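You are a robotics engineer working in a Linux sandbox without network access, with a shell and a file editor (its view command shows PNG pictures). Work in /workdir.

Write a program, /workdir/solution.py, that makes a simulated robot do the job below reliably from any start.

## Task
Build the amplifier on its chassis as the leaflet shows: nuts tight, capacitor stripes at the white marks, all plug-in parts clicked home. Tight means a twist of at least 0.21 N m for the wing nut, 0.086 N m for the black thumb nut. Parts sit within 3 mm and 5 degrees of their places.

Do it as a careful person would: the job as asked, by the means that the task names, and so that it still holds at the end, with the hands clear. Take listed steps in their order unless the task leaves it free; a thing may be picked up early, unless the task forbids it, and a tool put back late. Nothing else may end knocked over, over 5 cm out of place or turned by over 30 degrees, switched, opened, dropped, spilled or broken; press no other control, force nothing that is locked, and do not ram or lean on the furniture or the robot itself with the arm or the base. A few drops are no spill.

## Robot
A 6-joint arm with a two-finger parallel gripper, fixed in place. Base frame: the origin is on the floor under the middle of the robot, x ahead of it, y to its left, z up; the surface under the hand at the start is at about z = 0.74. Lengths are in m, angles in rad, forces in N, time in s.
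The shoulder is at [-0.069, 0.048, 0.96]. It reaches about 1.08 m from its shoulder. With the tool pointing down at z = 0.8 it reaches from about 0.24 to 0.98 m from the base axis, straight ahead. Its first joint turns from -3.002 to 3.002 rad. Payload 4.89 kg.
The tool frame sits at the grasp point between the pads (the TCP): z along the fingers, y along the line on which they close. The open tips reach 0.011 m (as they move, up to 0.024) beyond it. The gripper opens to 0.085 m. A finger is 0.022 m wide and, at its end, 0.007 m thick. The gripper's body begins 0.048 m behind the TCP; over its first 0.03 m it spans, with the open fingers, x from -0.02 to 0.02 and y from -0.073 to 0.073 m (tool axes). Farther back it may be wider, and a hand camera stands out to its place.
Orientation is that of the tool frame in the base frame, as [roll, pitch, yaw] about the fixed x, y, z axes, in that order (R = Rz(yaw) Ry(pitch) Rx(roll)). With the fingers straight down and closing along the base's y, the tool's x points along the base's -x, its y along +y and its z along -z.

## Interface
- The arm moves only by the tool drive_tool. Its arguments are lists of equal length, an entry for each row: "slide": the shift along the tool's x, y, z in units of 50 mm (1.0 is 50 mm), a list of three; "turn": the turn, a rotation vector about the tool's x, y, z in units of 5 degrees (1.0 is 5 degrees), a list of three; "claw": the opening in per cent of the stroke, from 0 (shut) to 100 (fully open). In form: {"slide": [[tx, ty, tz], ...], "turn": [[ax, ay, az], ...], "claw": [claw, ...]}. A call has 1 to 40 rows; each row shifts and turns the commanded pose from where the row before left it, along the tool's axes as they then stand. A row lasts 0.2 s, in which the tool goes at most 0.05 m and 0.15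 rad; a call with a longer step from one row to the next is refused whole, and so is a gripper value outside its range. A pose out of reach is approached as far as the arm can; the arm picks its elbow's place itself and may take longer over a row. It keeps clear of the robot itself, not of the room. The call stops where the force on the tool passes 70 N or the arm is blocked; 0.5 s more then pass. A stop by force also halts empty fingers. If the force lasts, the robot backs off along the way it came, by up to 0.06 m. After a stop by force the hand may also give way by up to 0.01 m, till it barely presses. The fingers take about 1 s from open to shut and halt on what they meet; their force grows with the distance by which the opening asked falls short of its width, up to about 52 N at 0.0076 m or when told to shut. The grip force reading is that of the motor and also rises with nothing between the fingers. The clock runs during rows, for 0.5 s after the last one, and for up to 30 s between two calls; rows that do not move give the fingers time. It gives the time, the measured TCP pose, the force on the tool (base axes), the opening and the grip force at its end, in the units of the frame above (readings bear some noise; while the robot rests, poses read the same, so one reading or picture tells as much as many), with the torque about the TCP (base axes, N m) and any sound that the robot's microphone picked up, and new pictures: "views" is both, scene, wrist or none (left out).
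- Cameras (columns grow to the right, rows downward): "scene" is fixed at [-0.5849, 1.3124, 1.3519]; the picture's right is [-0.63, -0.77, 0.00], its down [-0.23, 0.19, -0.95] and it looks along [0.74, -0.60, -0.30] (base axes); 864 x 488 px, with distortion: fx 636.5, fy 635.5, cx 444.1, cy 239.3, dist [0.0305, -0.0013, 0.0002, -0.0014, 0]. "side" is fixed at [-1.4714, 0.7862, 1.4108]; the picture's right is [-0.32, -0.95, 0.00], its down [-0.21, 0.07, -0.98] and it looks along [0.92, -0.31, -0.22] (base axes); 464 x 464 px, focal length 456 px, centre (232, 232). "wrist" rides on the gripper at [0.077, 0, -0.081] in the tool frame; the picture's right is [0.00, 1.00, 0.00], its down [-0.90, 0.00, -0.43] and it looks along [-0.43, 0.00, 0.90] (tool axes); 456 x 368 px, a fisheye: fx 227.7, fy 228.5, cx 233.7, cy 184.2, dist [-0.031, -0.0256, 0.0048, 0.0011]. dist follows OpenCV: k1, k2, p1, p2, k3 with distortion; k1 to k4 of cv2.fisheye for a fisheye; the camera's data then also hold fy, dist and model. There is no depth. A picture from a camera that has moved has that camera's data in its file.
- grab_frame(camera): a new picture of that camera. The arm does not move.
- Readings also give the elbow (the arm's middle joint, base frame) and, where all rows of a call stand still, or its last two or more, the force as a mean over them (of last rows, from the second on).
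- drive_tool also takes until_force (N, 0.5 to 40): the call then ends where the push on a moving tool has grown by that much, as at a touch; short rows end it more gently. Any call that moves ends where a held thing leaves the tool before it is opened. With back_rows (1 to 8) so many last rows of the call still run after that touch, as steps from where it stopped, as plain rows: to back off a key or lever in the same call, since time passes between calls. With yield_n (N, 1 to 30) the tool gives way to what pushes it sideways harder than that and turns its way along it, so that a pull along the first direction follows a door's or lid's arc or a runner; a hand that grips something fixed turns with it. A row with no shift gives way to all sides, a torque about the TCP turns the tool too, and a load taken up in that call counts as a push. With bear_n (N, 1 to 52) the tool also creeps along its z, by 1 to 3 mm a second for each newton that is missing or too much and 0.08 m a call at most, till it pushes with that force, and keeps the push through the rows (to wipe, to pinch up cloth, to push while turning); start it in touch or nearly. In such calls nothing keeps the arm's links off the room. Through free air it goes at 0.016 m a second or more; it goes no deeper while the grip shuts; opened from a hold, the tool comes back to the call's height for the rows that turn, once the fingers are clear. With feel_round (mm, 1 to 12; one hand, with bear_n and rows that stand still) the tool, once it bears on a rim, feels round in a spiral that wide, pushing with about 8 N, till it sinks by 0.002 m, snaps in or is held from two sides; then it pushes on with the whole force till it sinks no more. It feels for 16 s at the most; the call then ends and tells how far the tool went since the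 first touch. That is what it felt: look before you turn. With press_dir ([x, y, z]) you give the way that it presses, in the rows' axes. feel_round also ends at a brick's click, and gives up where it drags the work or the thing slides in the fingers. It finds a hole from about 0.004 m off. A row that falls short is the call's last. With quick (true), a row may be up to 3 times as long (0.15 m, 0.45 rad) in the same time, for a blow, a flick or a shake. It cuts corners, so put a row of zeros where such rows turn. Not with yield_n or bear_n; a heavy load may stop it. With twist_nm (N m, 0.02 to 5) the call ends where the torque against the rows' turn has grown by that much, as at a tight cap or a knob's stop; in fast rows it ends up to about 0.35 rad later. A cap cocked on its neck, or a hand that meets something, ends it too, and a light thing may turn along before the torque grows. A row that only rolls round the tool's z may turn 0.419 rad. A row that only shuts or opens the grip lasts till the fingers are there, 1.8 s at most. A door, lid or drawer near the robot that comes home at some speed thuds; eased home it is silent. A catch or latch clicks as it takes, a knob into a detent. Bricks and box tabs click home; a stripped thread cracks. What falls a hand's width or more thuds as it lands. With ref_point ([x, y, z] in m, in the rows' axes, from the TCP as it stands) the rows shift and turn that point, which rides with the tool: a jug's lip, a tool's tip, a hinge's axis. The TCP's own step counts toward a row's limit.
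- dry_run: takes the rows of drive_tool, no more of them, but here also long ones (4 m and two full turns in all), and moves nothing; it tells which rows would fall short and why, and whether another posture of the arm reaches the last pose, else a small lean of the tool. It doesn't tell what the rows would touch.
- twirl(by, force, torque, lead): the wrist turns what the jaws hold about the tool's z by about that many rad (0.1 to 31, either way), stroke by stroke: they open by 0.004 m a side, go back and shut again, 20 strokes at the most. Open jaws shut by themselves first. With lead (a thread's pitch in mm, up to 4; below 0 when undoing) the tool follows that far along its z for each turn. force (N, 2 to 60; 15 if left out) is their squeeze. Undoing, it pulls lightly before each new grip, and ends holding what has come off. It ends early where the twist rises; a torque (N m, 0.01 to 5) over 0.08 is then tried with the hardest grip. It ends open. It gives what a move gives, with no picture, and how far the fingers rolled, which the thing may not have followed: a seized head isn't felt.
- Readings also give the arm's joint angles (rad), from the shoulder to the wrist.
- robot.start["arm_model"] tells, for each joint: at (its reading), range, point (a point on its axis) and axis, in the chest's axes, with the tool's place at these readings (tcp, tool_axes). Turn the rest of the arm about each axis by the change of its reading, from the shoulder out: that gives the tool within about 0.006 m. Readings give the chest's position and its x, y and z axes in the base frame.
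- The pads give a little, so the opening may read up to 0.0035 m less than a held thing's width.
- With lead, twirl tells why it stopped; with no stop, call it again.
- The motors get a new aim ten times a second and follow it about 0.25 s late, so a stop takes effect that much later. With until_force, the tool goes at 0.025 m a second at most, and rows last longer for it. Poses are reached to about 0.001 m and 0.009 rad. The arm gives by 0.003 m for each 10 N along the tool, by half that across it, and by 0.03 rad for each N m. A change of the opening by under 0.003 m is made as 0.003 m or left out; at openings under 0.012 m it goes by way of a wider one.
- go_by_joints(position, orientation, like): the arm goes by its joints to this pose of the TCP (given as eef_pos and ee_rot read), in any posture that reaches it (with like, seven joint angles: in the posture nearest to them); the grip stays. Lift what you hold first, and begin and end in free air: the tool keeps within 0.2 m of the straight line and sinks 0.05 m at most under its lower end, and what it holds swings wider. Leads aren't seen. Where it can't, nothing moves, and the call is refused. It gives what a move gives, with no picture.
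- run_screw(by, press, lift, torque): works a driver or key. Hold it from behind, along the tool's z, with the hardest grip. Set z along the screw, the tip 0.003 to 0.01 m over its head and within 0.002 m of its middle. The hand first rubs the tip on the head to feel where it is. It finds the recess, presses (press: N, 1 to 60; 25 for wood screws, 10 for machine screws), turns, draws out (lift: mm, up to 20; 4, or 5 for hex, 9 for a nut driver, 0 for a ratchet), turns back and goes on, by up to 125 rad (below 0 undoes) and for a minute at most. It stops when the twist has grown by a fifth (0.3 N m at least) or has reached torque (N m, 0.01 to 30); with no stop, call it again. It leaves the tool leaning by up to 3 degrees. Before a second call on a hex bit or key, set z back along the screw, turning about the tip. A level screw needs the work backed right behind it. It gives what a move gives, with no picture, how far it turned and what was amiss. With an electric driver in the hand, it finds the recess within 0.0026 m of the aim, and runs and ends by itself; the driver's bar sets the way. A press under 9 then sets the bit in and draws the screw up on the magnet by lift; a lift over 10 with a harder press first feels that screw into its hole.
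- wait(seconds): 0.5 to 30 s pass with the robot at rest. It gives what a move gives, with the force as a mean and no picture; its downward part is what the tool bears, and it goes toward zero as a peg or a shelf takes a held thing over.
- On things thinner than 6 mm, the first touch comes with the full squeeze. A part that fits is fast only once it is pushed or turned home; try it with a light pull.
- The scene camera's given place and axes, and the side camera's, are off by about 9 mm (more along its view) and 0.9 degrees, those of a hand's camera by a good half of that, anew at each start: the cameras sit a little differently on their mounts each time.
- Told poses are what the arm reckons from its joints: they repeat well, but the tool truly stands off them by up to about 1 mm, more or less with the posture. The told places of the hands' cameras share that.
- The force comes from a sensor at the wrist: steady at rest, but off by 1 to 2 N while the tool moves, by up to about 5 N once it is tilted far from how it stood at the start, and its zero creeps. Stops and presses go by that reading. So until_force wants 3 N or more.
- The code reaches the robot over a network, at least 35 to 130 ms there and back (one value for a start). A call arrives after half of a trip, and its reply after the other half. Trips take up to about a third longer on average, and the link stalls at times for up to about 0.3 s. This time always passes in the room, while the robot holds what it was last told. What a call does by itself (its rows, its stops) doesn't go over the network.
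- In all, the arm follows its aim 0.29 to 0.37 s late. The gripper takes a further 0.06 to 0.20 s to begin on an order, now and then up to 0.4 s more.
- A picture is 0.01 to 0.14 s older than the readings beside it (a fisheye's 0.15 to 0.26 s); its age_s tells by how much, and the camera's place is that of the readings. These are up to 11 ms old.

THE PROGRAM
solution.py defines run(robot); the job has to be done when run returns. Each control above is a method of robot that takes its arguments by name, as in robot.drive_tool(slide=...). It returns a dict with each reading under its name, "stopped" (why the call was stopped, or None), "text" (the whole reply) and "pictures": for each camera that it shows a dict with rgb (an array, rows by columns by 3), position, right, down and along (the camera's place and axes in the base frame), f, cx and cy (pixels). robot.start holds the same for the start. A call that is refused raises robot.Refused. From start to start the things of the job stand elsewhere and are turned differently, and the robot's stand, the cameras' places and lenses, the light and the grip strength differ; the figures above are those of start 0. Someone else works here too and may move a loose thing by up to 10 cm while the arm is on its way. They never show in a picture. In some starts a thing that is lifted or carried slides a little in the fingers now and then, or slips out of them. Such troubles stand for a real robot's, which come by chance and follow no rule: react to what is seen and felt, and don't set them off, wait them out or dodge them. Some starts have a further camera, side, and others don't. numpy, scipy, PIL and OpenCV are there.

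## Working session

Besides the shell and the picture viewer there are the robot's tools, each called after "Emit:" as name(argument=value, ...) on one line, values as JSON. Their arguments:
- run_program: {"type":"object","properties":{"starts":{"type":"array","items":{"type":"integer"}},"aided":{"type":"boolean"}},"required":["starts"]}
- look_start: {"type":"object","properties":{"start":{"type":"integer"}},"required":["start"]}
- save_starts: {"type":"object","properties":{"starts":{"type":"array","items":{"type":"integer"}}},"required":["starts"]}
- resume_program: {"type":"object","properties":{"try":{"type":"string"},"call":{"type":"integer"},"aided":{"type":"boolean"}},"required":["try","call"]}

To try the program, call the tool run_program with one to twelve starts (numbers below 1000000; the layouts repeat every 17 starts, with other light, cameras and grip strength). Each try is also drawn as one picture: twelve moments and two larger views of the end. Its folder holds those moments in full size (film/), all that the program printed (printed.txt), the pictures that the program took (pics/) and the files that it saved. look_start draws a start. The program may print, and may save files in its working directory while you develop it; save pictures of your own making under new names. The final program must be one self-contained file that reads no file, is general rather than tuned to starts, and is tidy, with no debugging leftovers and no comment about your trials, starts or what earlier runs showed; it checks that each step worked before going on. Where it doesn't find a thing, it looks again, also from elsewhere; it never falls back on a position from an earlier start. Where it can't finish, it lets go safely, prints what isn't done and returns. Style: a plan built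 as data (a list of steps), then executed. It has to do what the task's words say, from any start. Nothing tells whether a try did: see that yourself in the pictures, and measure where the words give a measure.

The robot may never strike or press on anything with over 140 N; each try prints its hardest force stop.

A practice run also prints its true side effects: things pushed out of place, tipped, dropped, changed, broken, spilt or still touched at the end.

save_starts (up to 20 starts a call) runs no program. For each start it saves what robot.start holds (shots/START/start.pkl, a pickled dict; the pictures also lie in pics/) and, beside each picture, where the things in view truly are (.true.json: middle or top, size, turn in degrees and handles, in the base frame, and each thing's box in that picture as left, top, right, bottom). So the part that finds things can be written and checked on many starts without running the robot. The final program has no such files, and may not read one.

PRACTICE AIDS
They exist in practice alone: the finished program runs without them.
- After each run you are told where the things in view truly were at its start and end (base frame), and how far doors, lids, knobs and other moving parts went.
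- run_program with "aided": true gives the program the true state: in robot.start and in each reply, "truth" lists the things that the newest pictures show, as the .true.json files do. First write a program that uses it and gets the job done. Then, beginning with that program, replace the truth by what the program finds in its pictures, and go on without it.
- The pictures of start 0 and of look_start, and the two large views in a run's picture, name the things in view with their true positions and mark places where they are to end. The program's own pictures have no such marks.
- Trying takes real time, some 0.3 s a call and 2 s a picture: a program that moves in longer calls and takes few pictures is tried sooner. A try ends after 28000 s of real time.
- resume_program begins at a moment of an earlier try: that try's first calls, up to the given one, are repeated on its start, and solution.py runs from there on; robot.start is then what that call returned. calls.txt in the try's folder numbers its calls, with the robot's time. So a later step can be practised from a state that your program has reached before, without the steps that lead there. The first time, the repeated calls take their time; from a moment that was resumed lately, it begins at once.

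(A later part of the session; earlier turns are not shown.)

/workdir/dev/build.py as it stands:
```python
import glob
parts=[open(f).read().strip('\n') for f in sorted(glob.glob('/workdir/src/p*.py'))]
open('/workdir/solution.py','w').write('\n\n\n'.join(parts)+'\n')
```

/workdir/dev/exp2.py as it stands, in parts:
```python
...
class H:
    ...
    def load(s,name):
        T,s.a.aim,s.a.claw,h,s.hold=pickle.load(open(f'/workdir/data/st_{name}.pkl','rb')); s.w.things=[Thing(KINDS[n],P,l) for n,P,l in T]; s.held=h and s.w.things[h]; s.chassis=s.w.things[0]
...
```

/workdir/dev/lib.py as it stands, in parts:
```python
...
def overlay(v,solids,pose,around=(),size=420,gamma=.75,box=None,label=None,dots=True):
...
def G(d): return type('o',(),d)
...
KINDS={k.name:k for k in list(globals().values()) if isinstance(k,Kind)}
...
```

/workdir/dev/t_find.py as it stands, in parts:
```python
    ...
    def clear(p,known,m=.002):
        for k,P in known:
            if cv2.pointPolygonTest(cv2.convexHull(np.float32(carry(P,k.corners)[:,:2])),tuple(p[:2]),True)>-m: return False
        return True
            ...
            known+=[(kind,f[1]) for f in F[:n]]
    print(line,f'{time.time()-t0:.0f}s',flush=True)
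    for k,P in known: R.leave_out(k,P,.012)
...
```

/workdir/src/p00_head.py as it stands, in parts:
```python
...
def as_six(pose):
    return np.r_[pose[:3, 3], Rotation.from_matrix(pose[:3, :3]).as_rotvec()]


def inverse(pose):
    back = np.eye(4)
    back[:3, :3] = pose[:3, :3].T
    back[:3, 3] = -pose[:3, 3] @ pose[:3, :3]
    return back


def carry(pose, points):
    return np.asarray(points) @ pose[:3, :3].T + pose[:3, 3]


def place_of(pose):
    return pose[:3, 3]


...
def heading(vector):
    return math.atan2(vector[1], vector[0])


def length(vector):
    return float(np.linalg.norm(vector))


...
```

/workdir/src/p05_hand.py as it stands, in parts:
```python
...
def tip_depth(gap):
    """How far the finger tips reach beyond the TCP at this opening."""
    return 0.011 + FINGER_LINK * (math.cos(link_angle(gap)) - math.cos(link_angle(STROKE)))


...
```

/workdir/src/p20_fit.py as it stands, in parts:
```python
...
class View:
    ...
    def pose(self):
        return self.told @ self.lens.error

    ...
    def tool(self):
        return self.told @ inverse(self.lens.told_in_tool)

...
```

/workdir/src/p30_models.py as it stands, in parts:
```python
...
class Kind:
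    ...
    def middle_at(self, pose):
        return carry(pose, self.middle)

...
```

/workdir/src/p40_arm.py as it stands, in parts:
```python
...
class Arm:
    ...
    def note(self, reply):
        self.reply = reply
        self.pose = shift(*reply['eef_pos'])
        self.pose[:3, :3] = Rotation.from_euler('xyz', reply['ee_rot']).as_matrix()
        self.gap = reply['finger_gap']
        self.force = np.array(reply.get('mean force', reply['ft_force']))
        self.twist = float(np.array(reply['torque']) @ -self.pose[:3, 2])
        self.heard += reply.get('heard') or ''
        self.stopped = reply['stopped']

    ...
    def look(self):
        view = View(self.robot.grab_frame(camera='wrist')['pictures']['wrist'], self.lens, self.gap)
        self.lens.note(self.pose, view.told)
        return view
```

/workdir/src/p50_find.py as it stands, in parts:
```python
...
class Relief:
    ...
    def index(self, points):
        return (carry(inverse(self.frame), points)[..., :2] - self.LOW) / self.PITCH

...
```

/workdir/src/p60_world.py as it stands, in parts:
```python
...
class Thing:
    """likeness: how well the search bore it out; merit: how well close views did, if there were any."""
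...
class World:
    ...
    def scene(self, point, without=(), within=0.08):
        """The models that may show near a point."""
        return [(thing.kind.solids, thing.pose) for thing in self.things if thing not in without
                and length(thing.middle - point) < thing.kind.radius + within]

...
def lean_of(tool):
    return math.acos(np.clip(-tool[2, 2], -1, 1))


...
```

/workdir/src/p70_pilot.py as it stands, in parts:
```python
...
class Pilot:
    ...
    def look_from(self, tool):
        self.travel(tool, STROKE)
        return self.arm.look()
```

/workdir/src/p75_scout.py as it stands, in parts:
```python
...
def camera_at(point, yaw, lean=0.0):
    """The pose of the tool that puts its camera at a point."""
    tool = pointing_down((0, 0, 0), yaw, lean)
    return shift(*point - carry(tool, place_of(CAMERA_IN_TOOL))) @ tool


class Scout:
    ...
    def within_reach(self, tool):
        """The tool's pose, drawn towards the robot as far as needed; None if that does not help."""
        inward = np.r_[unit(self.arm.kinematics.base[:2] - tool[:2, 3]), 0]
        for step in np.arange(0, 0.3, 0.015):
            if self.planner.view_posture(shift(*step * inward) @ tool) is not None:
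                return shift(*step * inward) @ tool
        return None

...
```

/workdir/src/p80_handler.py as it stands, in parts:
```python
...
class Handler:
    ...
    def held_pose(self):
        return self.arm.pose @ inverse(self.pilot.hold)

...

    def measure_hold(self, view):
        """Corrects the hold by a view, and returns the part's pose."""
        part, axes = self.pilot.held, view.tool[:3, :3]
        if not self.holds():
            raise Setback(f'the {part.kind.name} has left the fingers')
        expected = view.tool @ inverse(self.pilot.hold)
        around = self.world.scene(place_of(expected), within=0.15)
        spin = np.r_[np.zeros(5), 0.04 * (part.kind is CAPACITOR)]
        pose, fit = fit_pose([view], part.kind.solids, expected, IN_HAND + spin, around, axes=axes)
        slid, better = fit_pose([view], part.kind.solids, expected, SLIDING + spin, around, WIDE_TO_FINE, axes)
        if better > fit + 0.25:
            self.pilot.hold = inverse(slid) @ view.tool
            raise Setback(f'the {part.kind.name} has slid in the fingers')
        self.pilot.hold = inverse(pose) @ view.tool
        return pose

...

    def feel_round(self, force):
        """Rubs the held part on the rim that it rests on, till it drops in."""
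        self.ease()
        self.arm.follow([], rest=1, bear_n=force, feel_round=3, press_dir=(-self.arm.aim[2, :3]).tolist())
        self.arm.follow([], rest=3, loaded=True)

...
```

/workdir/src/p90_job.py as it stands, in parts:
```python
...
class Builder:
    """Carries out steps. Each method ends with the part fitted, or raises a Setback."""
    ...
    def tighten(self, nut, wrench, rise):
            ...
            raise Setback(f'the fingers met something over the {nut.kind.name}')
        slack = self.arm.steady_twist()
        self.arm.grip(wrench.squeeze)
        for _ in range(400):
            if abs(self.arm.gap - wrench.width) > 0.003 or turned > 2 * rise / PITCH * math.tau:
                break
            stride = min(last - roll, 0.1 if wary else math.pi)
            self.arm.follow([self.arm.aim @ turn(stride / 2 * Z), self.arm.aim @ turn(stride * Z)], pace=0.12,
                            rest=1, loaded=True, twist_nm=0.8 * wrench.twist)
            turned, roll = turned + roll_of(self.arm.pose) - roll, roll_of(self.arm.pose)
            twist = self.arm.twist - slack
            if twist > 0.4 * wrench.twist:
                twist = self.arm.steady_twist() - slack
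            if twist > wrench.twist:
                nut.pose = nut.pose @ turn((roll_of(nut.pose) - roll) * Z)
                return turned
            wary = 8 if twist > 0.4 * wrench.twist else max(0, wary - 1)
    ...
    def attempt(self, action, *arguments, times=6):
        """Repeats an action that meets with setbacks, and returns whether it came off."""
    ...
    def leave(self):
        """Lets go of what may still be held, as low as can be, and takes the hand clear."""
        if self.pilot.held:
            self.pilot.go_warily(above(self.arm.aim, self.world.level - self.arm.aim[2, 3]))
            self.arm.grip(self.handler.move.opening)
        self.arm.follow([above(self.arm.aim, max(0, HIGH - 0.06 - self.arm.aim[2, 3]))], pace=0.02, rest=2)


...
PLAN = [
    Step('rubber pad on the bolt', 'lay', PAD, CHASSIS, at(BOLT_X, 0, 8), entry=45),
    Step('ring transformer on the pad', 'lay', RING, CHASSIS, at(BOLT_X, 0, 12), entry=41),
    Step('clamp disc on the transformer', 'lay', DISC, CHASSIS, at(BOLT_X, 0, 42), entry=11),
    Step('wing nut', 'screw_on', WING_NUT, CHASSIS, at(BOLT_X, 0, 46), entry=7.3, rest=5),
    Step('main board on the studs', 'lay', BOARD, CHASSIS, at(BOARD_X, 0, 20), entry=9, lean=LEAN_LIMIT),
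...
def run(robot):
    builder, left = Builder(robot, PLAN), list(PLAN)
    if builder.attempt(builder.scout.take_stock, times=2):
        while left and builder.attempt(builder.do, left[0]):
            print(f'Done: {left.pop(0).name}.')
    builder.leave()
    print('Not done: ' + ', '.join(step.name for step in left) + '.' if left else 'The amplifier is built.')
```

```bash
cd /workdir && cat > dev/job.py <<'E'
"""dev wrapper: logs, overlays, states for resuming"""
import lib, io, traceback, builtins
from lib import *
S=G(dict(n=0,clock=0,truth=[],fits=[],b=None,k=0,t0=time.time(),hook=None))
def log(*a): open('log.txt','a').write(f'{S.n} '+' '.join(str(x) for x in a)+'\n')
def r1(x,k=1): return np.round(np.array(x,float)*k,1).tolist()
class Proxy:
    def __init__(s,r): s.r=r; s.start=r.start; s.Refused=r.Refused
    def __getattr__(s,name):
        def call(**k):
            S.n+=1; o=getattr(s.r,name)(**k); S.clock=o.get('clock',S.clock)
            if name=='grab_frame': S.truth=o.get('truth',[]); S.pic=S.n
            if o.get('stopped') and 'twist_nm' not in k: log('  stop:',o['stopped'][:60],r1(o['ft_force']),o['finger_gap'])
            if o.get('heard'): log('  heard:',o['heard'])
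            return o
        return call
_fit=lib.fit_pose
def fit_pose_(views,solids,pose,leeway=ON_LEVEL,around=(),*a,**k):
    P,f=_fit(views,solids,pose,leeway,around,*a,**k); S.fits.append((views,solids,pose,P,f,around)); del S.fits[:-5]; return P,f
lib.fit_pose=fit_pose_
def draw(name,views,solids,P,around):
    try: cv2.imwrite(f'o{S.n:04d}_{name.replace(" ","")}.jpg',np.hstack([overlay(v,solids,P,around,size=300,label=f'{S.n} {name}') for v in views]))
    except Exception as e: log('draw',e)
def vs_truth(t):
    c=[u for u in S.truth if length(np.array(u['centre'])-t.middle)<.025]
    if not c: return ''
    u=min(c,key=lambda u:length(np.array(u['centre'])-t.middle)); return f"| true {u['name'][-9:]} d{r1(t.middle-u['centre'],1e3)} tilt {u['tilt']}"
def wrap(cls,name):
    def deco(f):
        old=getattr(cls,name); setattr(cls,name,lambda s,*a,**k:f(old,s,*a,**k))
    return deco
def inch(s,p): return r1(carry(inverse(S.b.scout.chassis.pose),p),1e3)
@wrap(Arm,'look')
def _(old,s):
    v=old(s); v.name=str(S.n); open('views.txt','a').write(f'{S.n} {v.gap}\n'); return v
@wrap(Scout,'take_stock')
def _(old,s):
    old(s); pickle.dump(s.arm.lens,open('lens.pkl','wb')); log('stock',round(time.time()-S.t0),'s level',r1(s.world.level-.74,1e3),'mount',r1(as_six(s.arm.lens.error),1e3),[(t.kind.name[:7],round(t.likeness,2)) for t in s.world.things])
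@wrap(Scout,'examine')
def _(old,s,t):
    k,m=t.kind,t.middle; V=old(s,t); log(f' examine {k.name}->{t.kind.name} merit {t.merit:.2f} at',inch(s,t.middle),'moved',r1(t.middle-m,1e3),'z',r1(t.pose[2,:3]),'DOUBT'*t.doubted,vs_truth(t))
    draw('ex '+t.kind.name,V,t.kind.solids,t.pose,s.world.scene(t.middle,[t])); return V
@wrap(Scout,'enter')
def _(old,s,views,kinds):
    before=list(s.world.things); t0=time.time(); old(s,views,kinds)
    if S.k: log(' enter',len(views),'views',kinds[0].name,[(round(t.likeness,2),inch(s,t.middle)) for t in s.world.things if t not in before],f'{time.time()-t0:.0f}s')
@wrap(Handler,'take')
def _(old,s,t,m,views):
    log(f' take cost {m.cost:.2f} lean {lean_of(m.source@m.hold)/DEG:.0f}/{lean_of(m.goal@m.hold)/DEG:.0f} w{m.width*1e3:.0f} tip',r1(carry(m.hold,[0,0,tip_depth(m.width)]),1e3)); old(s,t,m,views)
    V,so,P0,P,f,ar=S.fits[-1]; log('   hover',r1(t.kind.middle_at(P)-t.kind.middle_at(P0),1e3),f'{f:.2f} gap',s.arm.gap,'F',r1(s.arm.force))
@wrap(Handler,'measure_hold')
def _(old,s,v):
    S.fits.clear()
    try: return old(s,v)
    finally:
        k=s.pilot.held.kind; txt=[]
        for V,so,P0,P,f,ar in S.fits:
            R=v.tool[:3,:3].T; txt+=[r1(R@(k.middle_at(P)-k.middle_at(P0)),1e3),r1(R@as_six(P@inverse(P0))[3:],1/DEG),f'{f:.2f}']
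        if S.fits: draw('hold '+k.name,V,so,S.fits[0][3],ar); log('  hold',*txt,vs_truth(Thing(k,S.fits[0][3])))
@wrap(Builder,'line_up')
def _(old,s,step,base,seat):
    try:
        S.goal=g=old(s,step,base,seat); e=inverse(g)@s.handler.held_pose; log('  lined up: off',r1((step.kind.middle_at(s.handler.held_pose)-step.kind.middle_at(g))@base.pose[:3,:3],1e3)[:2],r1(as_six(e)[3:],1e3)); return g
    finally:
        V,so,P0,P,f,ar=S.fits[-1]
        if so is base.kind.solids: log('  base',r1((place_of(P@seat)-place_of(P0@seat))@P[:3,:3],1e3),f'{f:.2f}'); draw('base',V,so,P,ar)
@wrap(Handler,'sink')
def _(old,s,depth,limit,step):
    L=[]; go=s.pilot.go; z0=s.arm.pose[2,3]
    def go_(*a,**k):
        go(*a,**k); h=(s.held_pose[2,3]-S.goal[2,3]) if s.pilot.held and limit!=2 else s.arm.pose[2,3]-z0
        L.append(f'{h*1e3:.1f}:{s.push:.0f}'+('*' if s.snapped else ''))
    s.pilot.go=go_
    try: old(s,depth,limit,step)
    finally: del s.pilot.go; log('  sink',' '.join(L[-14:]),'F',r1(s.arm.force))
@wrap(Handler,'feel_round')
def _(old,s,f):
    p=s.held_pose; old(s,f); log('  FEEL',r1((place_of(s.held_pose)-place_of(p))@S.b.scout.chassis.pose[:3,:3],1e3),f'h {(s.held_pose[2,3]-S.goal[2,3])*1e3:.1f} push {s.push:.0f}','snap'*s.snapped)
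@wrap(Handler,'press')
def _(old,s,*a):
    log('  PRESS'); return old(s,*a)
@wrap(Builder,'stroke')
def _(old,s,*a):
    r=old(s,*a); log('  span',r1(r[1:],1/DEG)); return r
@wrap(Builder,'tighten')
def _(old,s,*a):
    T=[]; st=s.arm.steady_twist; s.arm.steady_twist=lambda:(T.append(st()),T[-1])[1]; r=None
    try: r=old(s,*a); return r
    finally: del s.arm.steady_twist; log('  turned',r and round(r,1),'twists',np.round(T,2).tolist()[-16:],len(T),'gap',s.arm.gap)
class P_(pickle.Pickler):
    def persistent_id(s,o):
        if isinstance(o,Kind): return o.name
        if isinstance(o,Proxy): return 'robot'
def dump(b):
    for v in b.scout.surveyed: v.images,v.paints={},None
    P_(open(f'st{S.n:04d}.pkl','wb')).dump((b,S.n,S.k,S.left))
@wrap(Builder,'do')
def _(old,s,step):
    S.k+=1; S.left=PLAN.index(step); dump(s); log(f'== {step.name} clock {S.clock:.0f} real {time.time()-S.t0:.0f}'); return old(s,step)
def print_(*a):
    t=' '.join(map(str,a))
    if not t.startswith('Done'): log('!!',t); builtins.print(S.n,t[:150])
lib.print=print_
def run(robot,state=None,upto=None):
    proxy=Proxy(robot); left=list(PLAN)
    try:
        if state:
            class U(pickle.Unpickler):
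                def persistent_load(s,i): return proxy if i=='robot' else KINDS[i]
            b,S.n,S.k,first=U(open(state,'rb')).load(); S.b=b; left=left[first:upto]; ok=True
        else: S.b=b=Builder(proxy,PLAN); ok=b.attempt(b.scout.take_stock,times=2); left=left[:upto]
        if S.hook: S.hook(b)
        while ok and left and b.attempt(b.do,left[0]): left.pop(0)
        if not left and upto: S.left=upto; dump(b); return
        b.leave(); print_('left:',len(left),left[0].name if left else '','real',round(time.time()-S.t0))
        if not left:
            v=b.pilot.look_from(b.scout.within_reach(camera_at(carry(b.scout.chassis.pose,(0,-.07,.25)),heading(b.scout.chassis.pose[:3,1])))); cv2.imwrite('final.png',v.raw[...,::-1])
    except Exception: print_('CRASH'); builtins.print(traceback.format_exc()[-700:]); log(traceback.format_exc())
E
cat > solution.py <<'E'
import sys; sys.path.insert(0,'/workdir/dev')
from job import run
E
cd dev && python -c "import job"
```

```text
(no output)
```

Emit:
run_program(starts=[3,17], aided=true)

```text
start 3: the program ran to its end; ended at 106 s after 39 calls; force stops 0; side effects: none; picture: runs/037_start3/film.png
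truly, at the start (base frame, m): rubber pad middle [0.489, 0.307, 0.762], turned -111.0 degrees; ring transformer middle [0.647, 0.182, 0.755], turned -93.0 degrees; clamp disc middle [0.57, 0.276, 0.762], turned -111.0 degrees; green main board middle [0.736, -0.478, 0.753], turned 89.0 degrees; wing nut middle [0.484, 0.179, 0.746], turned 107.0 degrees; black thumb nut middle [0.315, 0.367, 0.748], turned -108.0 degrees; black thumb nut middle [0.392, 0.389, 0.748], turned 93.0 degrees; white ceramic fuse middle [0.346, -0.523, 0.753], turned -51.0 degrees; white ceramic fuse middle [0.371, -0.503, 0.753], turned -51.0 degrees; yellow fuse cover middle [0.616, -0.277, 0.749], turned 13.0 degrees; blue relay middle [0.356, 0.182, 0.746], turned 15.0 degrees; striped capacitor middle [0.424, -0.391, 0.752], turned 122.0 degrees; striped capacitor middle [0.717, -0.24, 0.752], turned 43.0 degrees; red amplifier card middle [0.4, -0.124, 0.747], turned -25.0 degrees; red amplifier card middle [0.384, -0.205, 0.747], turned -110.0 degrees; blue control board middle [0.565, -0.468, 0.755], turned -77.0 degrees
truly, at the end (base frame, m): rubber pad middle [0.489, 0.307, 0.762], turned -111.0 degrees; ring transformer middle [0.647, 0.182, 0.755], turned -93.0 degrees; clamp disc middle [0.57, 0.276, 0.762], turned -111.0 degrees; green main board middle [0.736, -0.478, 0.753], turned 89.0 degrees; wing nut middle [0.484, 0.179, 0.746], turned 107.0 degrees; black thumb nut middle [0.315, 0.367, 0.748], turned -108.0 degrees; black thumb nut middle [0.392, 0.389, 0.748], turned 93.0 degrees; yellow fuse cover middle [0.616, -0.277, 0.749], turned 13.0 degrees; blue relay middle [0.356, 0.182, 0.746], turned 15.0 degrees; striped capacitor middle [0.424, -0.391, 0.752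], turned 122.0 degrees; striped capacitor middle [0.717, -0.24, 0.752], turned 43.0 degrees; red amplifier card middle [0.4, -0.124, 0.747], turned -25.0 degrees; red amplifier card middle [0.384, -0.205, 0.747], turned -110.0 degrees; blue control board middle [0.565, -0.468, 0.755], turned -77.0 degrees; grey ribbed knob middle [0.532, -0.396, 0.748], turned 143.0 degrees; disc rest middle [0.53, 0.292, 0.75], turned -111.0 degrees
39 CRASH
hing)
  File "/workdir/dev/job.py", line 30, in <lambda>
    old=getattr(cls,name); setattr(cls,name,lambda s,*a,**k:f(old,s,*a,**k))
                                                            ~^^^^^^^^^^^^^^
  File "/workdir/dev/job.py", line 41, in _
    k,m=t.kind,t.middle; V=old(s,t); log(f' examine {k.name}->{t.kind.name} merit {t.merit:.2f} at',inch(s,t.middle),'moved',r1(t.middle-m,1e3),'z',r1(t.pose[2,:3]),'DOUBT'*t.doubted,vs_truth(t))
                                                                                                                                                                     ~~~~~~~^~~~~~~~~~
TypeError: can't multiply sequence by non-int of type 'numpy.bool'

start 17: the program ran to its end; ended at 96 s after 37 calls; force stops 0; side effects: none; picture: runs/037_start17/film.png
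truly, at the start (base frame, m): rubber pad middle [0.188, 0.711, 0.762], turned -45.0 degrees; ring transformer middle [0.245, 0.638, 0.755], turned -162.0 degrees; clamp disc middle [0.249, 0.772, 0.762], turned -45.0 degrees; green main board middle [0.842, 0.391, 0.753], turned -62.0 degrees; wing nut middle [0.322, 0.713, 0.746], turned 117.0 degrees; black thumb nut middle [0.174, 0.502, 0.748], turned 6.0 degrees; black thumb nut middle [0.165, 0.828, 0.748], turned 57.0 degrees; yellow fuse cover middle [0.662, 0.101, 0.749], turned 117.0 degrees; blue relay middle [0.267, 0.927, 0.746], turned -96.0 degrees; striped capacitor middle [0.643, 0.248, 0.752], turned 25.0 degrees; striped capacitor middle [0.765, 0.268, 0.752], turned -144.0 degrees; red amplifier card middle [0.336, 0.428, 0.747], turned 20.0 degrees; red amplifier card middle [0.557, 0.215, 0.747], turned -19.0 degrees; blue control board middle [0.298, 0.273, 0.755], turned -132.0 degrees; grey ribbed knob middle [0.838, 0.158, 0.748], turned 65.0 degrees; grey ribbed knob middle [0.508, 0.158, 0.748], turned -86.0 degrees
truly, at the end (base frame, m): rubber pad middle [0.188, 0.711, 0.762], turned -45.0 degrees; ring transformer middle [0.245, 0.638, 0.755], turned -162.0 degrees; clamp disc middle [0.249, 0.772, 0.762], turned -45.0 degrees; green main board middle [0.842, 0.391, 0.753], turned -62.0 degrees; wing nut middle [0.322, 0.713, 0.746], turned 117.0 degrees; black thumb nut middle [0.174, 0.502, 0.748], turned 6.0 degrees; black thumb nut middle [0.165, 0.828, 0.748], turned 57.0 degrees; yellow fuse cover middle [0.662, 0.101, 0.749], turned 117.0 degrees; blue relay middle [0.267, 0.927, 0.746], turned -96.0 degrees; striped capacitor middle [0.643, 0.248, 0.752], turned 25.0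 degrees; striped capacitor middle [0.765, 0.268, 0.752], turned -144.0 degrees; red amplifier card middle [0.336, 0.428, 0.747], turned 20.0 degrees; red amplifier card middle [0.557, 0.215, 0.747], turned -19.0 degrees; blue control board middle [0.298, 0.273, 0.755], turned -132.0 degrees; orange ribbed knob middle [0.656, 0.368, 0.748], turned -120.0 degrees; disc rest middle [0.219, 0.742, 0.75], turned -45.0 degrees
37 CRASH
hing)
  File "/workdir/dev/job.py", line 30, in <lambda>
    old=getattr(cls,name); setattr(cls,name,lambda s,*a,**k:f(old,s,*a,**k))
                                                            ~^^^^^^^^^^^^^^
  File "/workdir/dev/job.py", line 41, in _
    k,m=t.kind,t.middle; V=old(s,t); log(f' examine {k.name}->{t.kind.name} merit {t.merit:.2f} at',inch(s,t.middle),'moved',r1(t.middle-m,1e3),'z',r1(t.pose[2,:3]),'DOUBT'*t.doubted,vs_truth(t))
                                                                                                                                                                     ~~~~~~~^~~~~~~~~~
TypeError: can't multiply sequence by non-int of type 'numpy.bool'
```

```bash
cd /workdir && sed -i "s/'DOUBT'\*t.doubted/'DOUBT'*bool(t.doubted)/" dev/job.py && cat runs/037_start3/log.txt
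```

```text
35 stock 63 s level -0.0 mount [-2.5, -2.2, -11.0, 1.8, -1.1, 7.8] [('chassis', 1.0), ('leaflet', 1.0), ('main bo', np.float64(0.6)), ('rubber ', np.float64(0.67)), ('clamp d', np.float64(0.61)), ('ring tr', np.float64(0.61)), ('fuse co', np.float64(0.66)), ('control', np.float64(0.39)), ('amplifi', np.float64(0.59)), ('amplifi', np.float64(0.51)), ('capacit', np.float64(0.54)), ('capacit', np.float64(0.53)), ('card ra', np.float64(0.59)), ('orange ', np.float64(0.73)), ('grey kn', np.float64(0.65)), ('thumb n', np.float64(0.61)), ('grey kn', np.float64(0.61)), ('wing nu', np.float64(0.6)), ('thumb n', np.float64(0.57)), ('fuse', np.float64(0.56)), ('fuse', np.float64(0.53)), ('relay', np.float64(0.52))]
35 == rubber pad on the bolt clock 80 real 63
39 !! CRASH
39 Traceback (most recent call last):
  File "/workdir/dev/job.py", line 113, in run
    while ok and left and b.attempt(b.do,left[0]): left.pop(0)
                          ~~~~~~~~~^^^^^^^^^^^^^^
  File "/workdir/src/p90_job.py", line 172, in attempt
    action(*arguments)
    ~~~~~~^^^^^^^^^^^^
  File "/workdir/dev/job.py", line 30, in <lambda>
    old=getattr(cls,name); setattr(cls,name,lambda s,*a,**k:f(old,s,*a,**k))
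                                                            ~^^^^^^^^^^^^^^
  File "/workdir/dev/job.py", line 99, in _
    S.k+=1; S.left=PLAN.index(step); dump(s); log(f'== {step.name} clock {S.clock:.0f} real {time.time()-S.t0:.0f}'); return old(s,step)
                                                                                                                             ~~~^^^^^^^^
  File "/workdir/src/p90_job.py", line 48, in do
    self.handler.fetch(step.kind, above(base.pose @ step.seat, step.rest * MM), (0, step.lean))
    ~~~~~~~~~~~~~~~~~~^^^^^^^^^^^^^^^^^^^^^^^^^^^^^^^^^^^^^^^^^^^^^^^^^^^^^^^^^^^^^^^^^^^^^^^^^
  File "/workdir/src/p80_handler.py", line 36, in fetch
    thing, views = self.scout.find(kind)
                   ~~~~~~~~~~~~~~~^^^^^^
  File "/workdir/src/p75_scout.py", line 206, in find
    views = self.examine(thing)
  File "/workdir/dev/job.py", line 30, in <lambda>
    old=getattr(cls,name); setattr(cls,name,lambda s,*a,**k:f(old,s,*a,**k))
                                                            ~^^^^^^^^^^^^^^
  File "/workdir/dev/job.py", line 41, in _
    k,m=t.kind,t.middle; V=old(s,t); log(f' examine {k.name}->{t.kind.name} merit {t.merit:.2f} at',inch(s,t.middle),'moved',r1(t.middle-m,1e3),'z',r1(t.pose[2,:3]),'DOUBT'*t.doubted,vs_truth(t))
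                                                                                                                                                                     ~~~~~~~^~~~~~~~~~
TypeError: can't multiply sequence by non-int of type 'numpy.bool'
```

Emit:
run_program(starts=[3], aided=true)

```text
start 3: the program ran to its end; ended at 1685 s after 1122 calls; force stops 0; side effects: none; picture: runs/038_start3/film.png
truly, at the start (base frame, m): rubber pad middle [0.489, 0.307, 0.762], turned -111.0 degrees; ring transformer middle [0.647, 0.182, 0.755], turned -93.0 degrees; clamp disc middle [0.57, 0.276, 0.762], turned -111.0 degrees; green main board middle [0.736, -0.478, 0.753], turned 89.0 degrees; wing nut middle [0.484, 0.179, 0.746], turned 107.0 degrees; black thumb nut middle [0.315, 0.367, 0.748], turned -108.0 degrees; black thumb nut middle [0.392, 0.389, 0.748], turned 93.0 degrees; white ceramic fuse middle [0.346, -0.523, 0.753], turned -51.0 degrees; white ceramic fuse middle [0.371, -0.503, 0.753], turned -51.0 degrees; yellow fuse cover middle [0.616, -0.277, 0.749], turned 13.0 degrees; blue relay middle [0.356, 0.182, 0.746], turned 15.0 degrees; striped capacitor middle [0.424, -0.391, 0.752], turned 122.0 degrees; striped capacitor middle [0.717, -0.24, 0.752], turned 43.0 degrees; red amplifier card middle [0.4, -0.124, 0.747], turned -25.0 degrees; red amplifier card middle [0.384, -0.205, 0.747], turned -110.0 degrees; blue control board middle [0.565, -0.468, 0.755], turned -77.0 degrees
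truly, at the end (base frame, m): rubber pad middle [0.501, 0.158, 0.75], turned -154.0 degrees; ring transformer middle [0.501, 0.159, 0.767], turned -107.0 degrees; clamp disc middle [0.501, 0.159, 0.784], turned -123.0 degrees; green main board middle [0.736, -0.478, 0.753], turned 89.0 degrees; wing nut middle [0.501, 0.159, 0.794], turned -60.0 degrees; black thumb nut middle [0.315, 0.367, 0.748], turned -108.0 degrees; black thumb nut middle [0.392, 0.389, 0.748], turned 93.0 degrees; yellow fuse cover middle [0.616, -0.277, 0.749], turned 13.0 degrees; blue relay middle [0.356, 0.182, 0.746], turned 15.0 degrees; striped capacitor middle [0.424, -0.391, 0.752], turned 122.0 degrees; striped capacitor middle [0.717, -0.24, 0.752], turned 43.0 degrees; red amplifier card middle [0.398, -0.125, 0.747], turned -15.0 degrees; red amplifier card middle [0.384, -0.205, 0.747], turned -110.0 degrees; blue control board middle [0.565, -0.468, 0.755], turned -77.0 degrees; grey ribbed knob middle [0.532, -0.396, 0.748], turned 143.0 degrees; disc rest middle [0.53, 0.292, 0.75], turned -111.0 degrees
898 Setback: the wing nut does not go tight.
911 Setback: the fingers did not close on the wing nut.
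924 Setback: the fingers did not close on the wing nut.
941 Setback: the arm stopped: stopped in row 9: the held thing left the tool; the commanded pose is now the measured one.
1101 Setback: no wing nut is to be seen.
1120 Setback: there is no free way.
1122 left: 16 wing nut real 2267
```

```bash
cd /workdir && sed -i 's/round(t.likeness,2)/round(float(t.likeness),2)/g' dev/job.py; tail -n +2 runs/038_start3/log.txt | cut -c1-260 | head -70
```

```text
35 == rubber pad on the bolt clock 80 real 63
39  examine rubber pad->rubber pad merit 1.28 at [-356.7, -50.1, 22.0] moved [-2.8, -0.2, -0.0] z [-0.0, 0.0, 1.0]  | true ubber pad d[1.2, -0.4, -0.3] tilt 0
39  take cost -0.27 lean 0/0 w56 tip [0.0, 0.0, 2.0]
50    hover [-0.3, -0.0, -0.0] 0.54 gap 0.0551 F [0.1, -0.5, -1.1]
54   hold [-0.1, 0.1, 0.5] [0.1, 0.9, -0.0] 0.82 [-0.3, 0.1, 0.8] [0.2, 0.6, -0.0] 0.83 | true ubber pad d[0.9, -0.4, -0.1] tilt 1
55   lined up: off [0.3, -0.2] [0.3, 0.3, -1.9]
55   base [0.1, -0.2, 0.0] 0.58
81   sink 23.0:0 20.9:-0 18.7:0 16.8:1 14.9:0 12.4:-0 10.9:-0 8.5:0 6.8:-0 5.0:0 2.8:-0 1.1:0 0.6:4 0.2:8 F [-1.4, -1.1, 8.0]
86 == ring transformer on the pad clock 180 real 148
90  examine ring transformer->ring transformer merit 1.27 at [-232.5, 107.9, 15.1] moved [-0.7, 1.2, -0.0] z [-0.0, -0.0, 1.0]  | true ansformer d[0.9, -0.1, -0.2] tilt 0
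90  take cost -1.00 lean 0/0 w58 tip [-0.0, 0.0, 24.0]
100    hover [0.0, 0.1, -0.0] 0.70 gap 0.058 F [0.8, -0.3, -4.1]
104   hold [0.3, -0.1, 0.0] [0.0, 3.3, -0.0] 0.70 [2.1, -0.1, -1.3] [0.1, 5.2, -0.0] 0.72 | true ansformer d[0.7, -0.3, 0.5] tilt 0
105   lined up: off [0.0, -0.3] [1.8, -1.0, 1.6]
105   base [-0.5, -0.1, 0.0] 0.61
128   sink 25.5:-0 23.4:-0 21.4:-0 19.4:-0 17.3:-0 15.4:0 13.5:-0 11.4:0 9.5:0 7.5:-0 5.4:-0 3.4:0 1.7:0 1.5:6 F [-0.0, -0.0, 2.8]
133 == clamp disc on the transformer clock 260 real 221
137  examine clamp disc->clamp disc merit 1.36 at [-325.8, 30.4, 22.0] moved [0.1, -0.1, -0.0] z [-0.0, 0.0, 1.0]  | true lamp disc d[0.6, -0.1, -0.3] tilt 0
137  take cost -0.72 lean 0/0 w48 tip [-0.0, 0.0, 5.0]
147    hover [-0.0, 0.0, -0.0] 0.62 gap 0.0473 F [0.2, 0.1, -1.0]
151   hold [0.7, -0.2, 0.1] [-0.0, 0.1, -0.0] 0.63 [0.7, -0.2, 0.2] [-0.3, 0.0, -0.0] 0.63 | true lamp disc d[-0.1, -0.7, -0.0] tilt 0
152   lined up: off [-0.5, 0.1] [-2.2, 1.3, -0.8]
152   base [0.1, 0.0, 0.0] 0.63
160   sink 11.0:0 8.7:0 6.7:0 5.5:0 3.2:-0 1.6:2 1.5:6 F [-0.7, 0.3, 5.2]
165 == wing nut clock 317 real 281
169  examine wing nut->wing nut merit 1.03 at [-227.9, -55.4, 6.0] moved [-0.3, 0.4, -0.0] z [0.0, 1.0, 0.0]  | true wing nut d[0.4, -0.8, -0.3] tilt 90
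169  take cost 0.23 lean 60/30 w32 tip [0.0, -5.6, 8.5]
180    hover [-0.1, 0.1, -0.0] 0.42 gap 0.032 F [2.5, -0.1, -2.7]
189   sink -0.8:-0 -2.0:-0 -2.9:0 -4.0:-0 -4.3:2 -4.3:3 F [0.1, 0.1, 4.3]
196  examine wing nut->wing nut merit 0.82 at [-239.2, -49.7, 7.9] moved [0.7, -0.0, -0.9] z [-0.0, -0.0, 1.0]  | true wing nut d[1.1, -0.5, -0.4] tilt 0
196  take cost -1.00 lean 0/0 w32 tip [0.0, 0.0, 3.0]
206    hover [-0.1, -0.1, -0.0] 0.19 gap 0.032 F [0.7, -0.1, -0.3]
209   hold [0.4, -0.2, -0.0] [-0.0, 0.2, 0.1] 0.42 [1.5, -0.1, -1.4] [-0.5, 0.9, 0.3] 0.43 | true wing nut d[0.5, -0.1, -0.4] tilt 1
210   lined up: off [-0.3, 0.1] [0.0, -2.1, -4.1]
210   base [0.1, -0.2, -0.0] 0.55
214   sink 6.9:0 4.9:-1 4.9:4 F [-0.8, 0.5, 4.6]
217   span [-90.0, 90.0]
897   stop: stopped in row 1: the held thing left the tool; the commande [0.2, -0.5, 1.8] 0.0
898   turned None twists [0.22, 0.26, 0.33, 0.3, 0.31, 0.2, 0.24, 0.29, 0.28, 0.26, 0.31, 0.35, 0.32, 0.26, 0.22, 0.18] 97 gap 0.0387
898 !! Setback: the wing nut does not go tight.
899 == wing nut clock 1124 real 1851
903  examine wing nut->wing nut merit 1.11 at [-125.5, 1.4, 53.9] moved [1.7, 7.5, -0.0] z [0.0, -0.0, 1.0]  | true wing nut d[1.7, 6.5, -0.4] tilt 0
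903  take cost -0.99 lean 0/0 w32 tip [0.0, 0.0, 3.0]
911 !! Setback: the fingers did not close on the wing nut.
912 == wing nut clock 1152 real 1872
916  examine wing nut->wing nut merit 1.25 at [-111.3, 5.1, 52.0] moved [1.8, -14.7, -1.9] z [-0.0, 1.0, -0.0]  | true wing nut d[4.3, -6.7, -2.3] tilt 0
916  take cost 0.15 lean 60/30 w32 tip [0.0, 5.6, 8.5]
924 !! Setback: the fingers did not close on the wing nut.
925 == wing nut clock 1182 real 1892
929  examine wing nut->wing nut merit 1.16 at [-121.0, 4.6, 53.9] moved [-0.7, 9.8, 1.9] z [-0.0, -0.0, -1.0]  | true wing nut d[3.9, 3.0, -0.4] tilt 0
929  take cost -0.65 lean 0/0 w32 tip [0.0, 0.0, 13.5]
938   stop: stopped in row 5: the force on the tool changed by as much a [0.2, 4.0, -13.2] 0.0317
940    hover [0.1, 0.4, 0.0] 0.53 gap 0.0325 F [1.4, -2.0, -19.5]
941   stop: stopped in row 9: the held thing left the tool; the commande [1.0, -1.3, 0.8] 0.0109
941 !! Setback: the arm stopped: stopped in row 9: the held thing left the tool; the commanded pose is now the measured one.
942 == wing nut clock 1231 real 1943
946  enter 2 views wing nut [] 0s
946  examine wing nut->wing nut merit -0.07 at [-228.3, -31.5, 7.9] moved [1.0, 4.3, 0.0] z [-0.0, -0.0, -1.0] DOUBT | true ubber pad d[7.0, 20.3, -2.4] tilt 0
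946  enter 10 views wing nut [(np.float64(0.6), [-227.7, -54.9, 6.0])] 2s
950  enter 2 views wing nut [(np.float64(0.26), [-213.8, -117.8, 7.9])] 0s
950  examine wing nut->thumb nut merit 0.25 at [-245.2, -57.0, 10.0] moved [-2.1, 17.5, 4.0] z [-0.0, -0.0, 1.0] DOUBT 
954  enter 2 views wing nut [] 0s
954  examine wing nut->wing nut merit 0.21 at [-203.4, -116.2, 7.9] moved [1.6, -10.4, -0.0] z [-0.0, -0.0, -1.0] DOUBT 
954  enter 10 views wing nut [(np.float64(0.6), [-227.7, -54.9, 6.0])] 0s
958  enter 2 views wing nut [] 0s
958  examine wing nut->grey knob merit 0.25 at [-244.6, -65.9, 7.8] moved [-11.0, 17.0, 1.8] z [1.0, -0.0, -0.0] DOUBT 
962  examine orange knob->orange knob merit 1.23 at [184.7, -287.1, 7.4] moved [-0.0, -0.0, -0.0] z [0.0, -0.0, 1.0]  
966  examine grey knob->grey knob merit 1.26 at [346.1, -5.9, 7.4] moved [1.2, 0.3, 0.0] z [0.0, -0.0, 1.0]  
971  examine thumb nut->thumb nut merit 1.29 at [-416.3, -224.8, 7.6] moved [-1.5, -0.3, -0.0] z [1.0, 0.0, -0.0]  | true thumb nut d[0.1, -0.2, -0.7] tilt 90
976  examine grey knob->grey knob merit 1.36 at [113.7, 287.8, 7.4] moved [-1.0, -0.7, -0.4] z [0.0, 0.0, 1.0]  | true bbed knob d[0.6, -0.3, -0.9] tilt 0
```

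View /workdir/runs/038_start3/film.png

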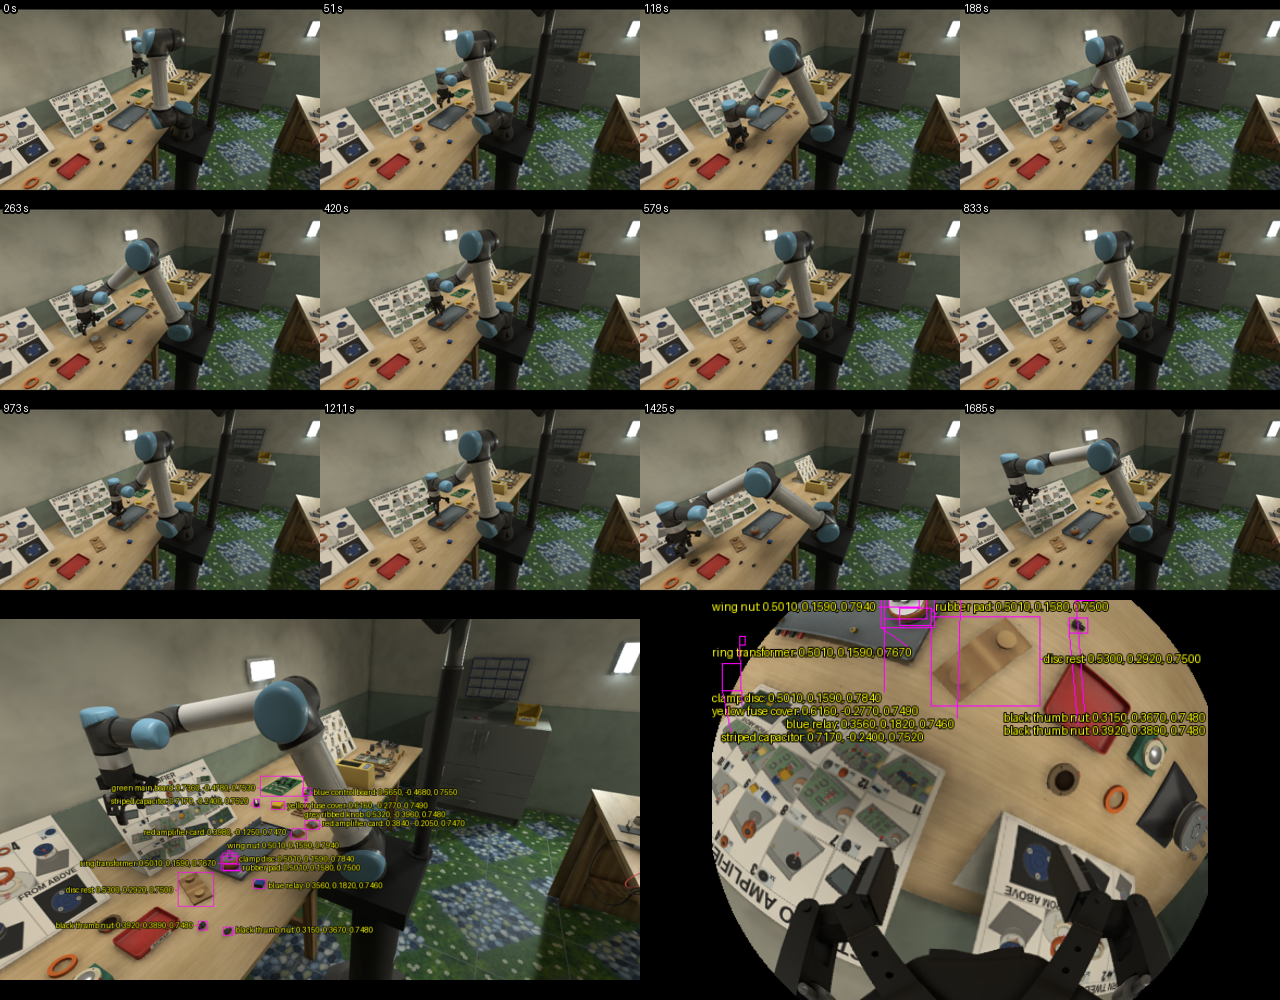

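```bash
cd /workdir && tail -n 48 runs/015_start3/printed.txt | awk '{print $2,$5}' | tr '\n' ' '; echo; tail -n +3 runs/014_start3/solution.py; cut -c1-400 runs/014_start3/printed.txt | head -30; sed -n '215,260p' runs/038_start3/calls.txt | awk '{printf "%s ",$2}'
```

```text
-2.625 0.6] -2.65 0.63] -2.677 0.58] -2.704 0.59] -2.726 0.63] -2.752 0.65] -2.78 0.68] -2.807 0.65] -2.833 0.7] -2.861 0.76] -2.887 0.69] -2.913 0.71] -2.941 0.71] -2.965 0.75] -2.999 0.76] -3.021 0.77] -3.047 0.8] -3.074 0.8] -3.103 0.8] -3.129 0.86] 3.131 0.83] 3.1 0.86] 3.079 0.83] 3.049 0.87] 3.021 0.87] 2.994 0.91] 2.971 0.9] 2.942 0.95] 2.916 0.96] 2.89 0.96] 2.864 0.97] 2.838 1.05] 2.81 1.04] 2.784 1.09] 2.756 1.01] 2.728 1.09] 2.706 1.05] 2.675 1.11] 2.649 1.1] 2.622 1.16] 2.594 1.14] 2.565 1.14] 2.541 1.13] 2.511 1.14] 2.489 1.14] 2.457 1.14] 2.435 1.13] 2.405 1.17] 
def run(robot):
    h=H(robot,3); a=h.a; h.load('wingon'); a.aim=a.pose; a.claw=100*a.gap/STROKE
    t=h.held; v=h.snap('a'); best=[]
    for k in range(12):
        P=h.chassis.pose@shift(-.118,0,.046)@turn(k*15*DEG*Z); best.append(fit_pose([v],t.kind.solids,P,(.001,.001,.001,1e-6,1e-6,.3),h.w.scene(place_of(P),[t])))
    P,s=max(best,key=lambda b:b[1]); h.draw(v,t.kind,P,name='w'); print(s,as_six(inverse(h.chassis.pose)@P),as_six(inverse(a.pose@inverse(h.hold))@P))
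    a.grip(0); a.follow([],rest=3,loaded=True); print(a.gap,a.reply['torque'])
    for k in range(60):
        a.follow([a.aim@turn(.02*Z)],rest=3,loaded=True); print(k,a.reply['ee_rot'][2],a.reply['torque'],a.gap,[ (q,a.reply[q]) for q in a.reply if q not in ('stopped', 'text', 'clock', 'eef_pos', 'ee_rot', 'ft_force', 'mean force', 'torque', 'finger_gap', 'gripper_force', 'joint angles', 'elbow', 'chest position', 'chest axes','pictures',"joints allow a turn about the tool's z of")] or '')
0.47728113797729993 [-0.1184  0.0004  0.0461  0.     -0.      1.5576] [ 0.0003 -0.0013 -0.0033 -0.0045 -0.0133 -1.1461]
0.032 [0.2, -0.12, 0.15]
0 2.681 [0.47, -0.09, 0.04] 0.032 
1 2.656 [0.32, -0.11, 0.21] 0.032 
2 2.643 [-0.26, 0.16, 0.3] 0.032 
3 2.62 [-0.18, 0.15, 0.12] 0.032 
4 2.604 [-0.34, 0.13, 0.25] 0.032 
5 2.581 [-0.26, 0.18, 0.19] 0.032 
6 2.56 [-0.05, 0.21, 0.09] 0.032 
7 2.54 [-0.29, 0.29, 0.19] 0.032 
8 2.522 [0.14, -0.09, 0.36] 0.032 
9 2.501 [-0.34, 0.34, 0.17] 0.032 
10 2.48 [0.28, -0.14, 0.15] 0.032 
11 2.463 [0.1, -0.1, 0.33] 0.032 
12 2.444 [-0.12, 0.25, 0.16] 0.032 
13 2.422 [0.22, -0.23, 0.32] 0.032 
14 2.401 [0.02, -0.17, 0.4] 0.032 
15 2.381 [-0.24, 0.15, 0.41] 0.032 
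16 2.361 [0.13, -0.08, 0.28] 0.032 
17 2.342 [-0.21, 0.3, 0.31] 0.032 
18 2.32 [0.26, -0.01, 0.21] 0.032 
19 2.306 [0.01, 0.16, 0.33] 0.032 
20 2.285 [-0.02, 0.26, 0.18] 0.032 
21 2.26 [0.08, -0.04, 0.24] 0.032 
22 2.238 [-0.22, 0.34, 0.11] 0.032 
23 2.215 [0.26, -0.05, -0.01] 0.032 
24 2.199 [0.12, -0.13, 0.15] 0.0317 
25 2.18 [0.06, 0.04, 0.15] 0.0317 
26 2.157 [-0.03, 0.15, 0.1] 0.0317 
27 2.138 [-0.03, 0.13, 0.09] 0.0317 
413.0 414.3 415.8 420.1 422.6 423.5 424.4 425.3 426.2 427.1 428.8 430.1 431.4 434.3 436.0 438.9 440.4 443.3 445.2 449.0 451.4 454.3 456.0 458.9 460.2 463.1 465.1 467.9 469.5 472.4 474.3 477.2 478.7 481.6 483.5 486.4 487.9 490.8 492.7 495.6 496.9 499.8 501.5 504.4 505.9 508.8 
```

```bash
cd /workdir && ls runs/015_start3/film runs/038_start3/film && python - <<'E'
import cv2,glob,numpy as np
a=sorted(glob.glob('runs/015_start3/film/*')); b=sorted(glob.glob('runs/038_start3/film/*'))
T=[cv2.imread(f) for f in (a[0],a[-1],b[5],b[6],b[7],b[8])]
print(T[0].shape)
h,w=T[0].shape[:2]
T=[cv2.resize(t[int(.38*h):int(.75*h),int(.27*w):int(.57*w)],(420,292),interpolation=cv2.INTER_CUBIC) for t in T]
cv2.imwrite('pics/a.png',np.vstack([np.hstack(T[:3]),np.hstack(T[3:])]))
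E
```

```text
runs/015_start3/film:
00_364s.png
01_384s.png
02_384s.png
03_405s.png
04_405s.png
05_428s.png
06_428s.png
07_452s.png
08_452s.png
09_476s.png
10_476s.png
11_481s.png

runs/038_start3/film:
00_0s.png
01_51s.png
02_118s.png
03_188s.png
04_263s.png
05_420s.png
06_579s.png
07_833s.png
08_973s.png
09_1211s.png
10_1425s.png
11_1685s.png
(400, 640, 3)
```

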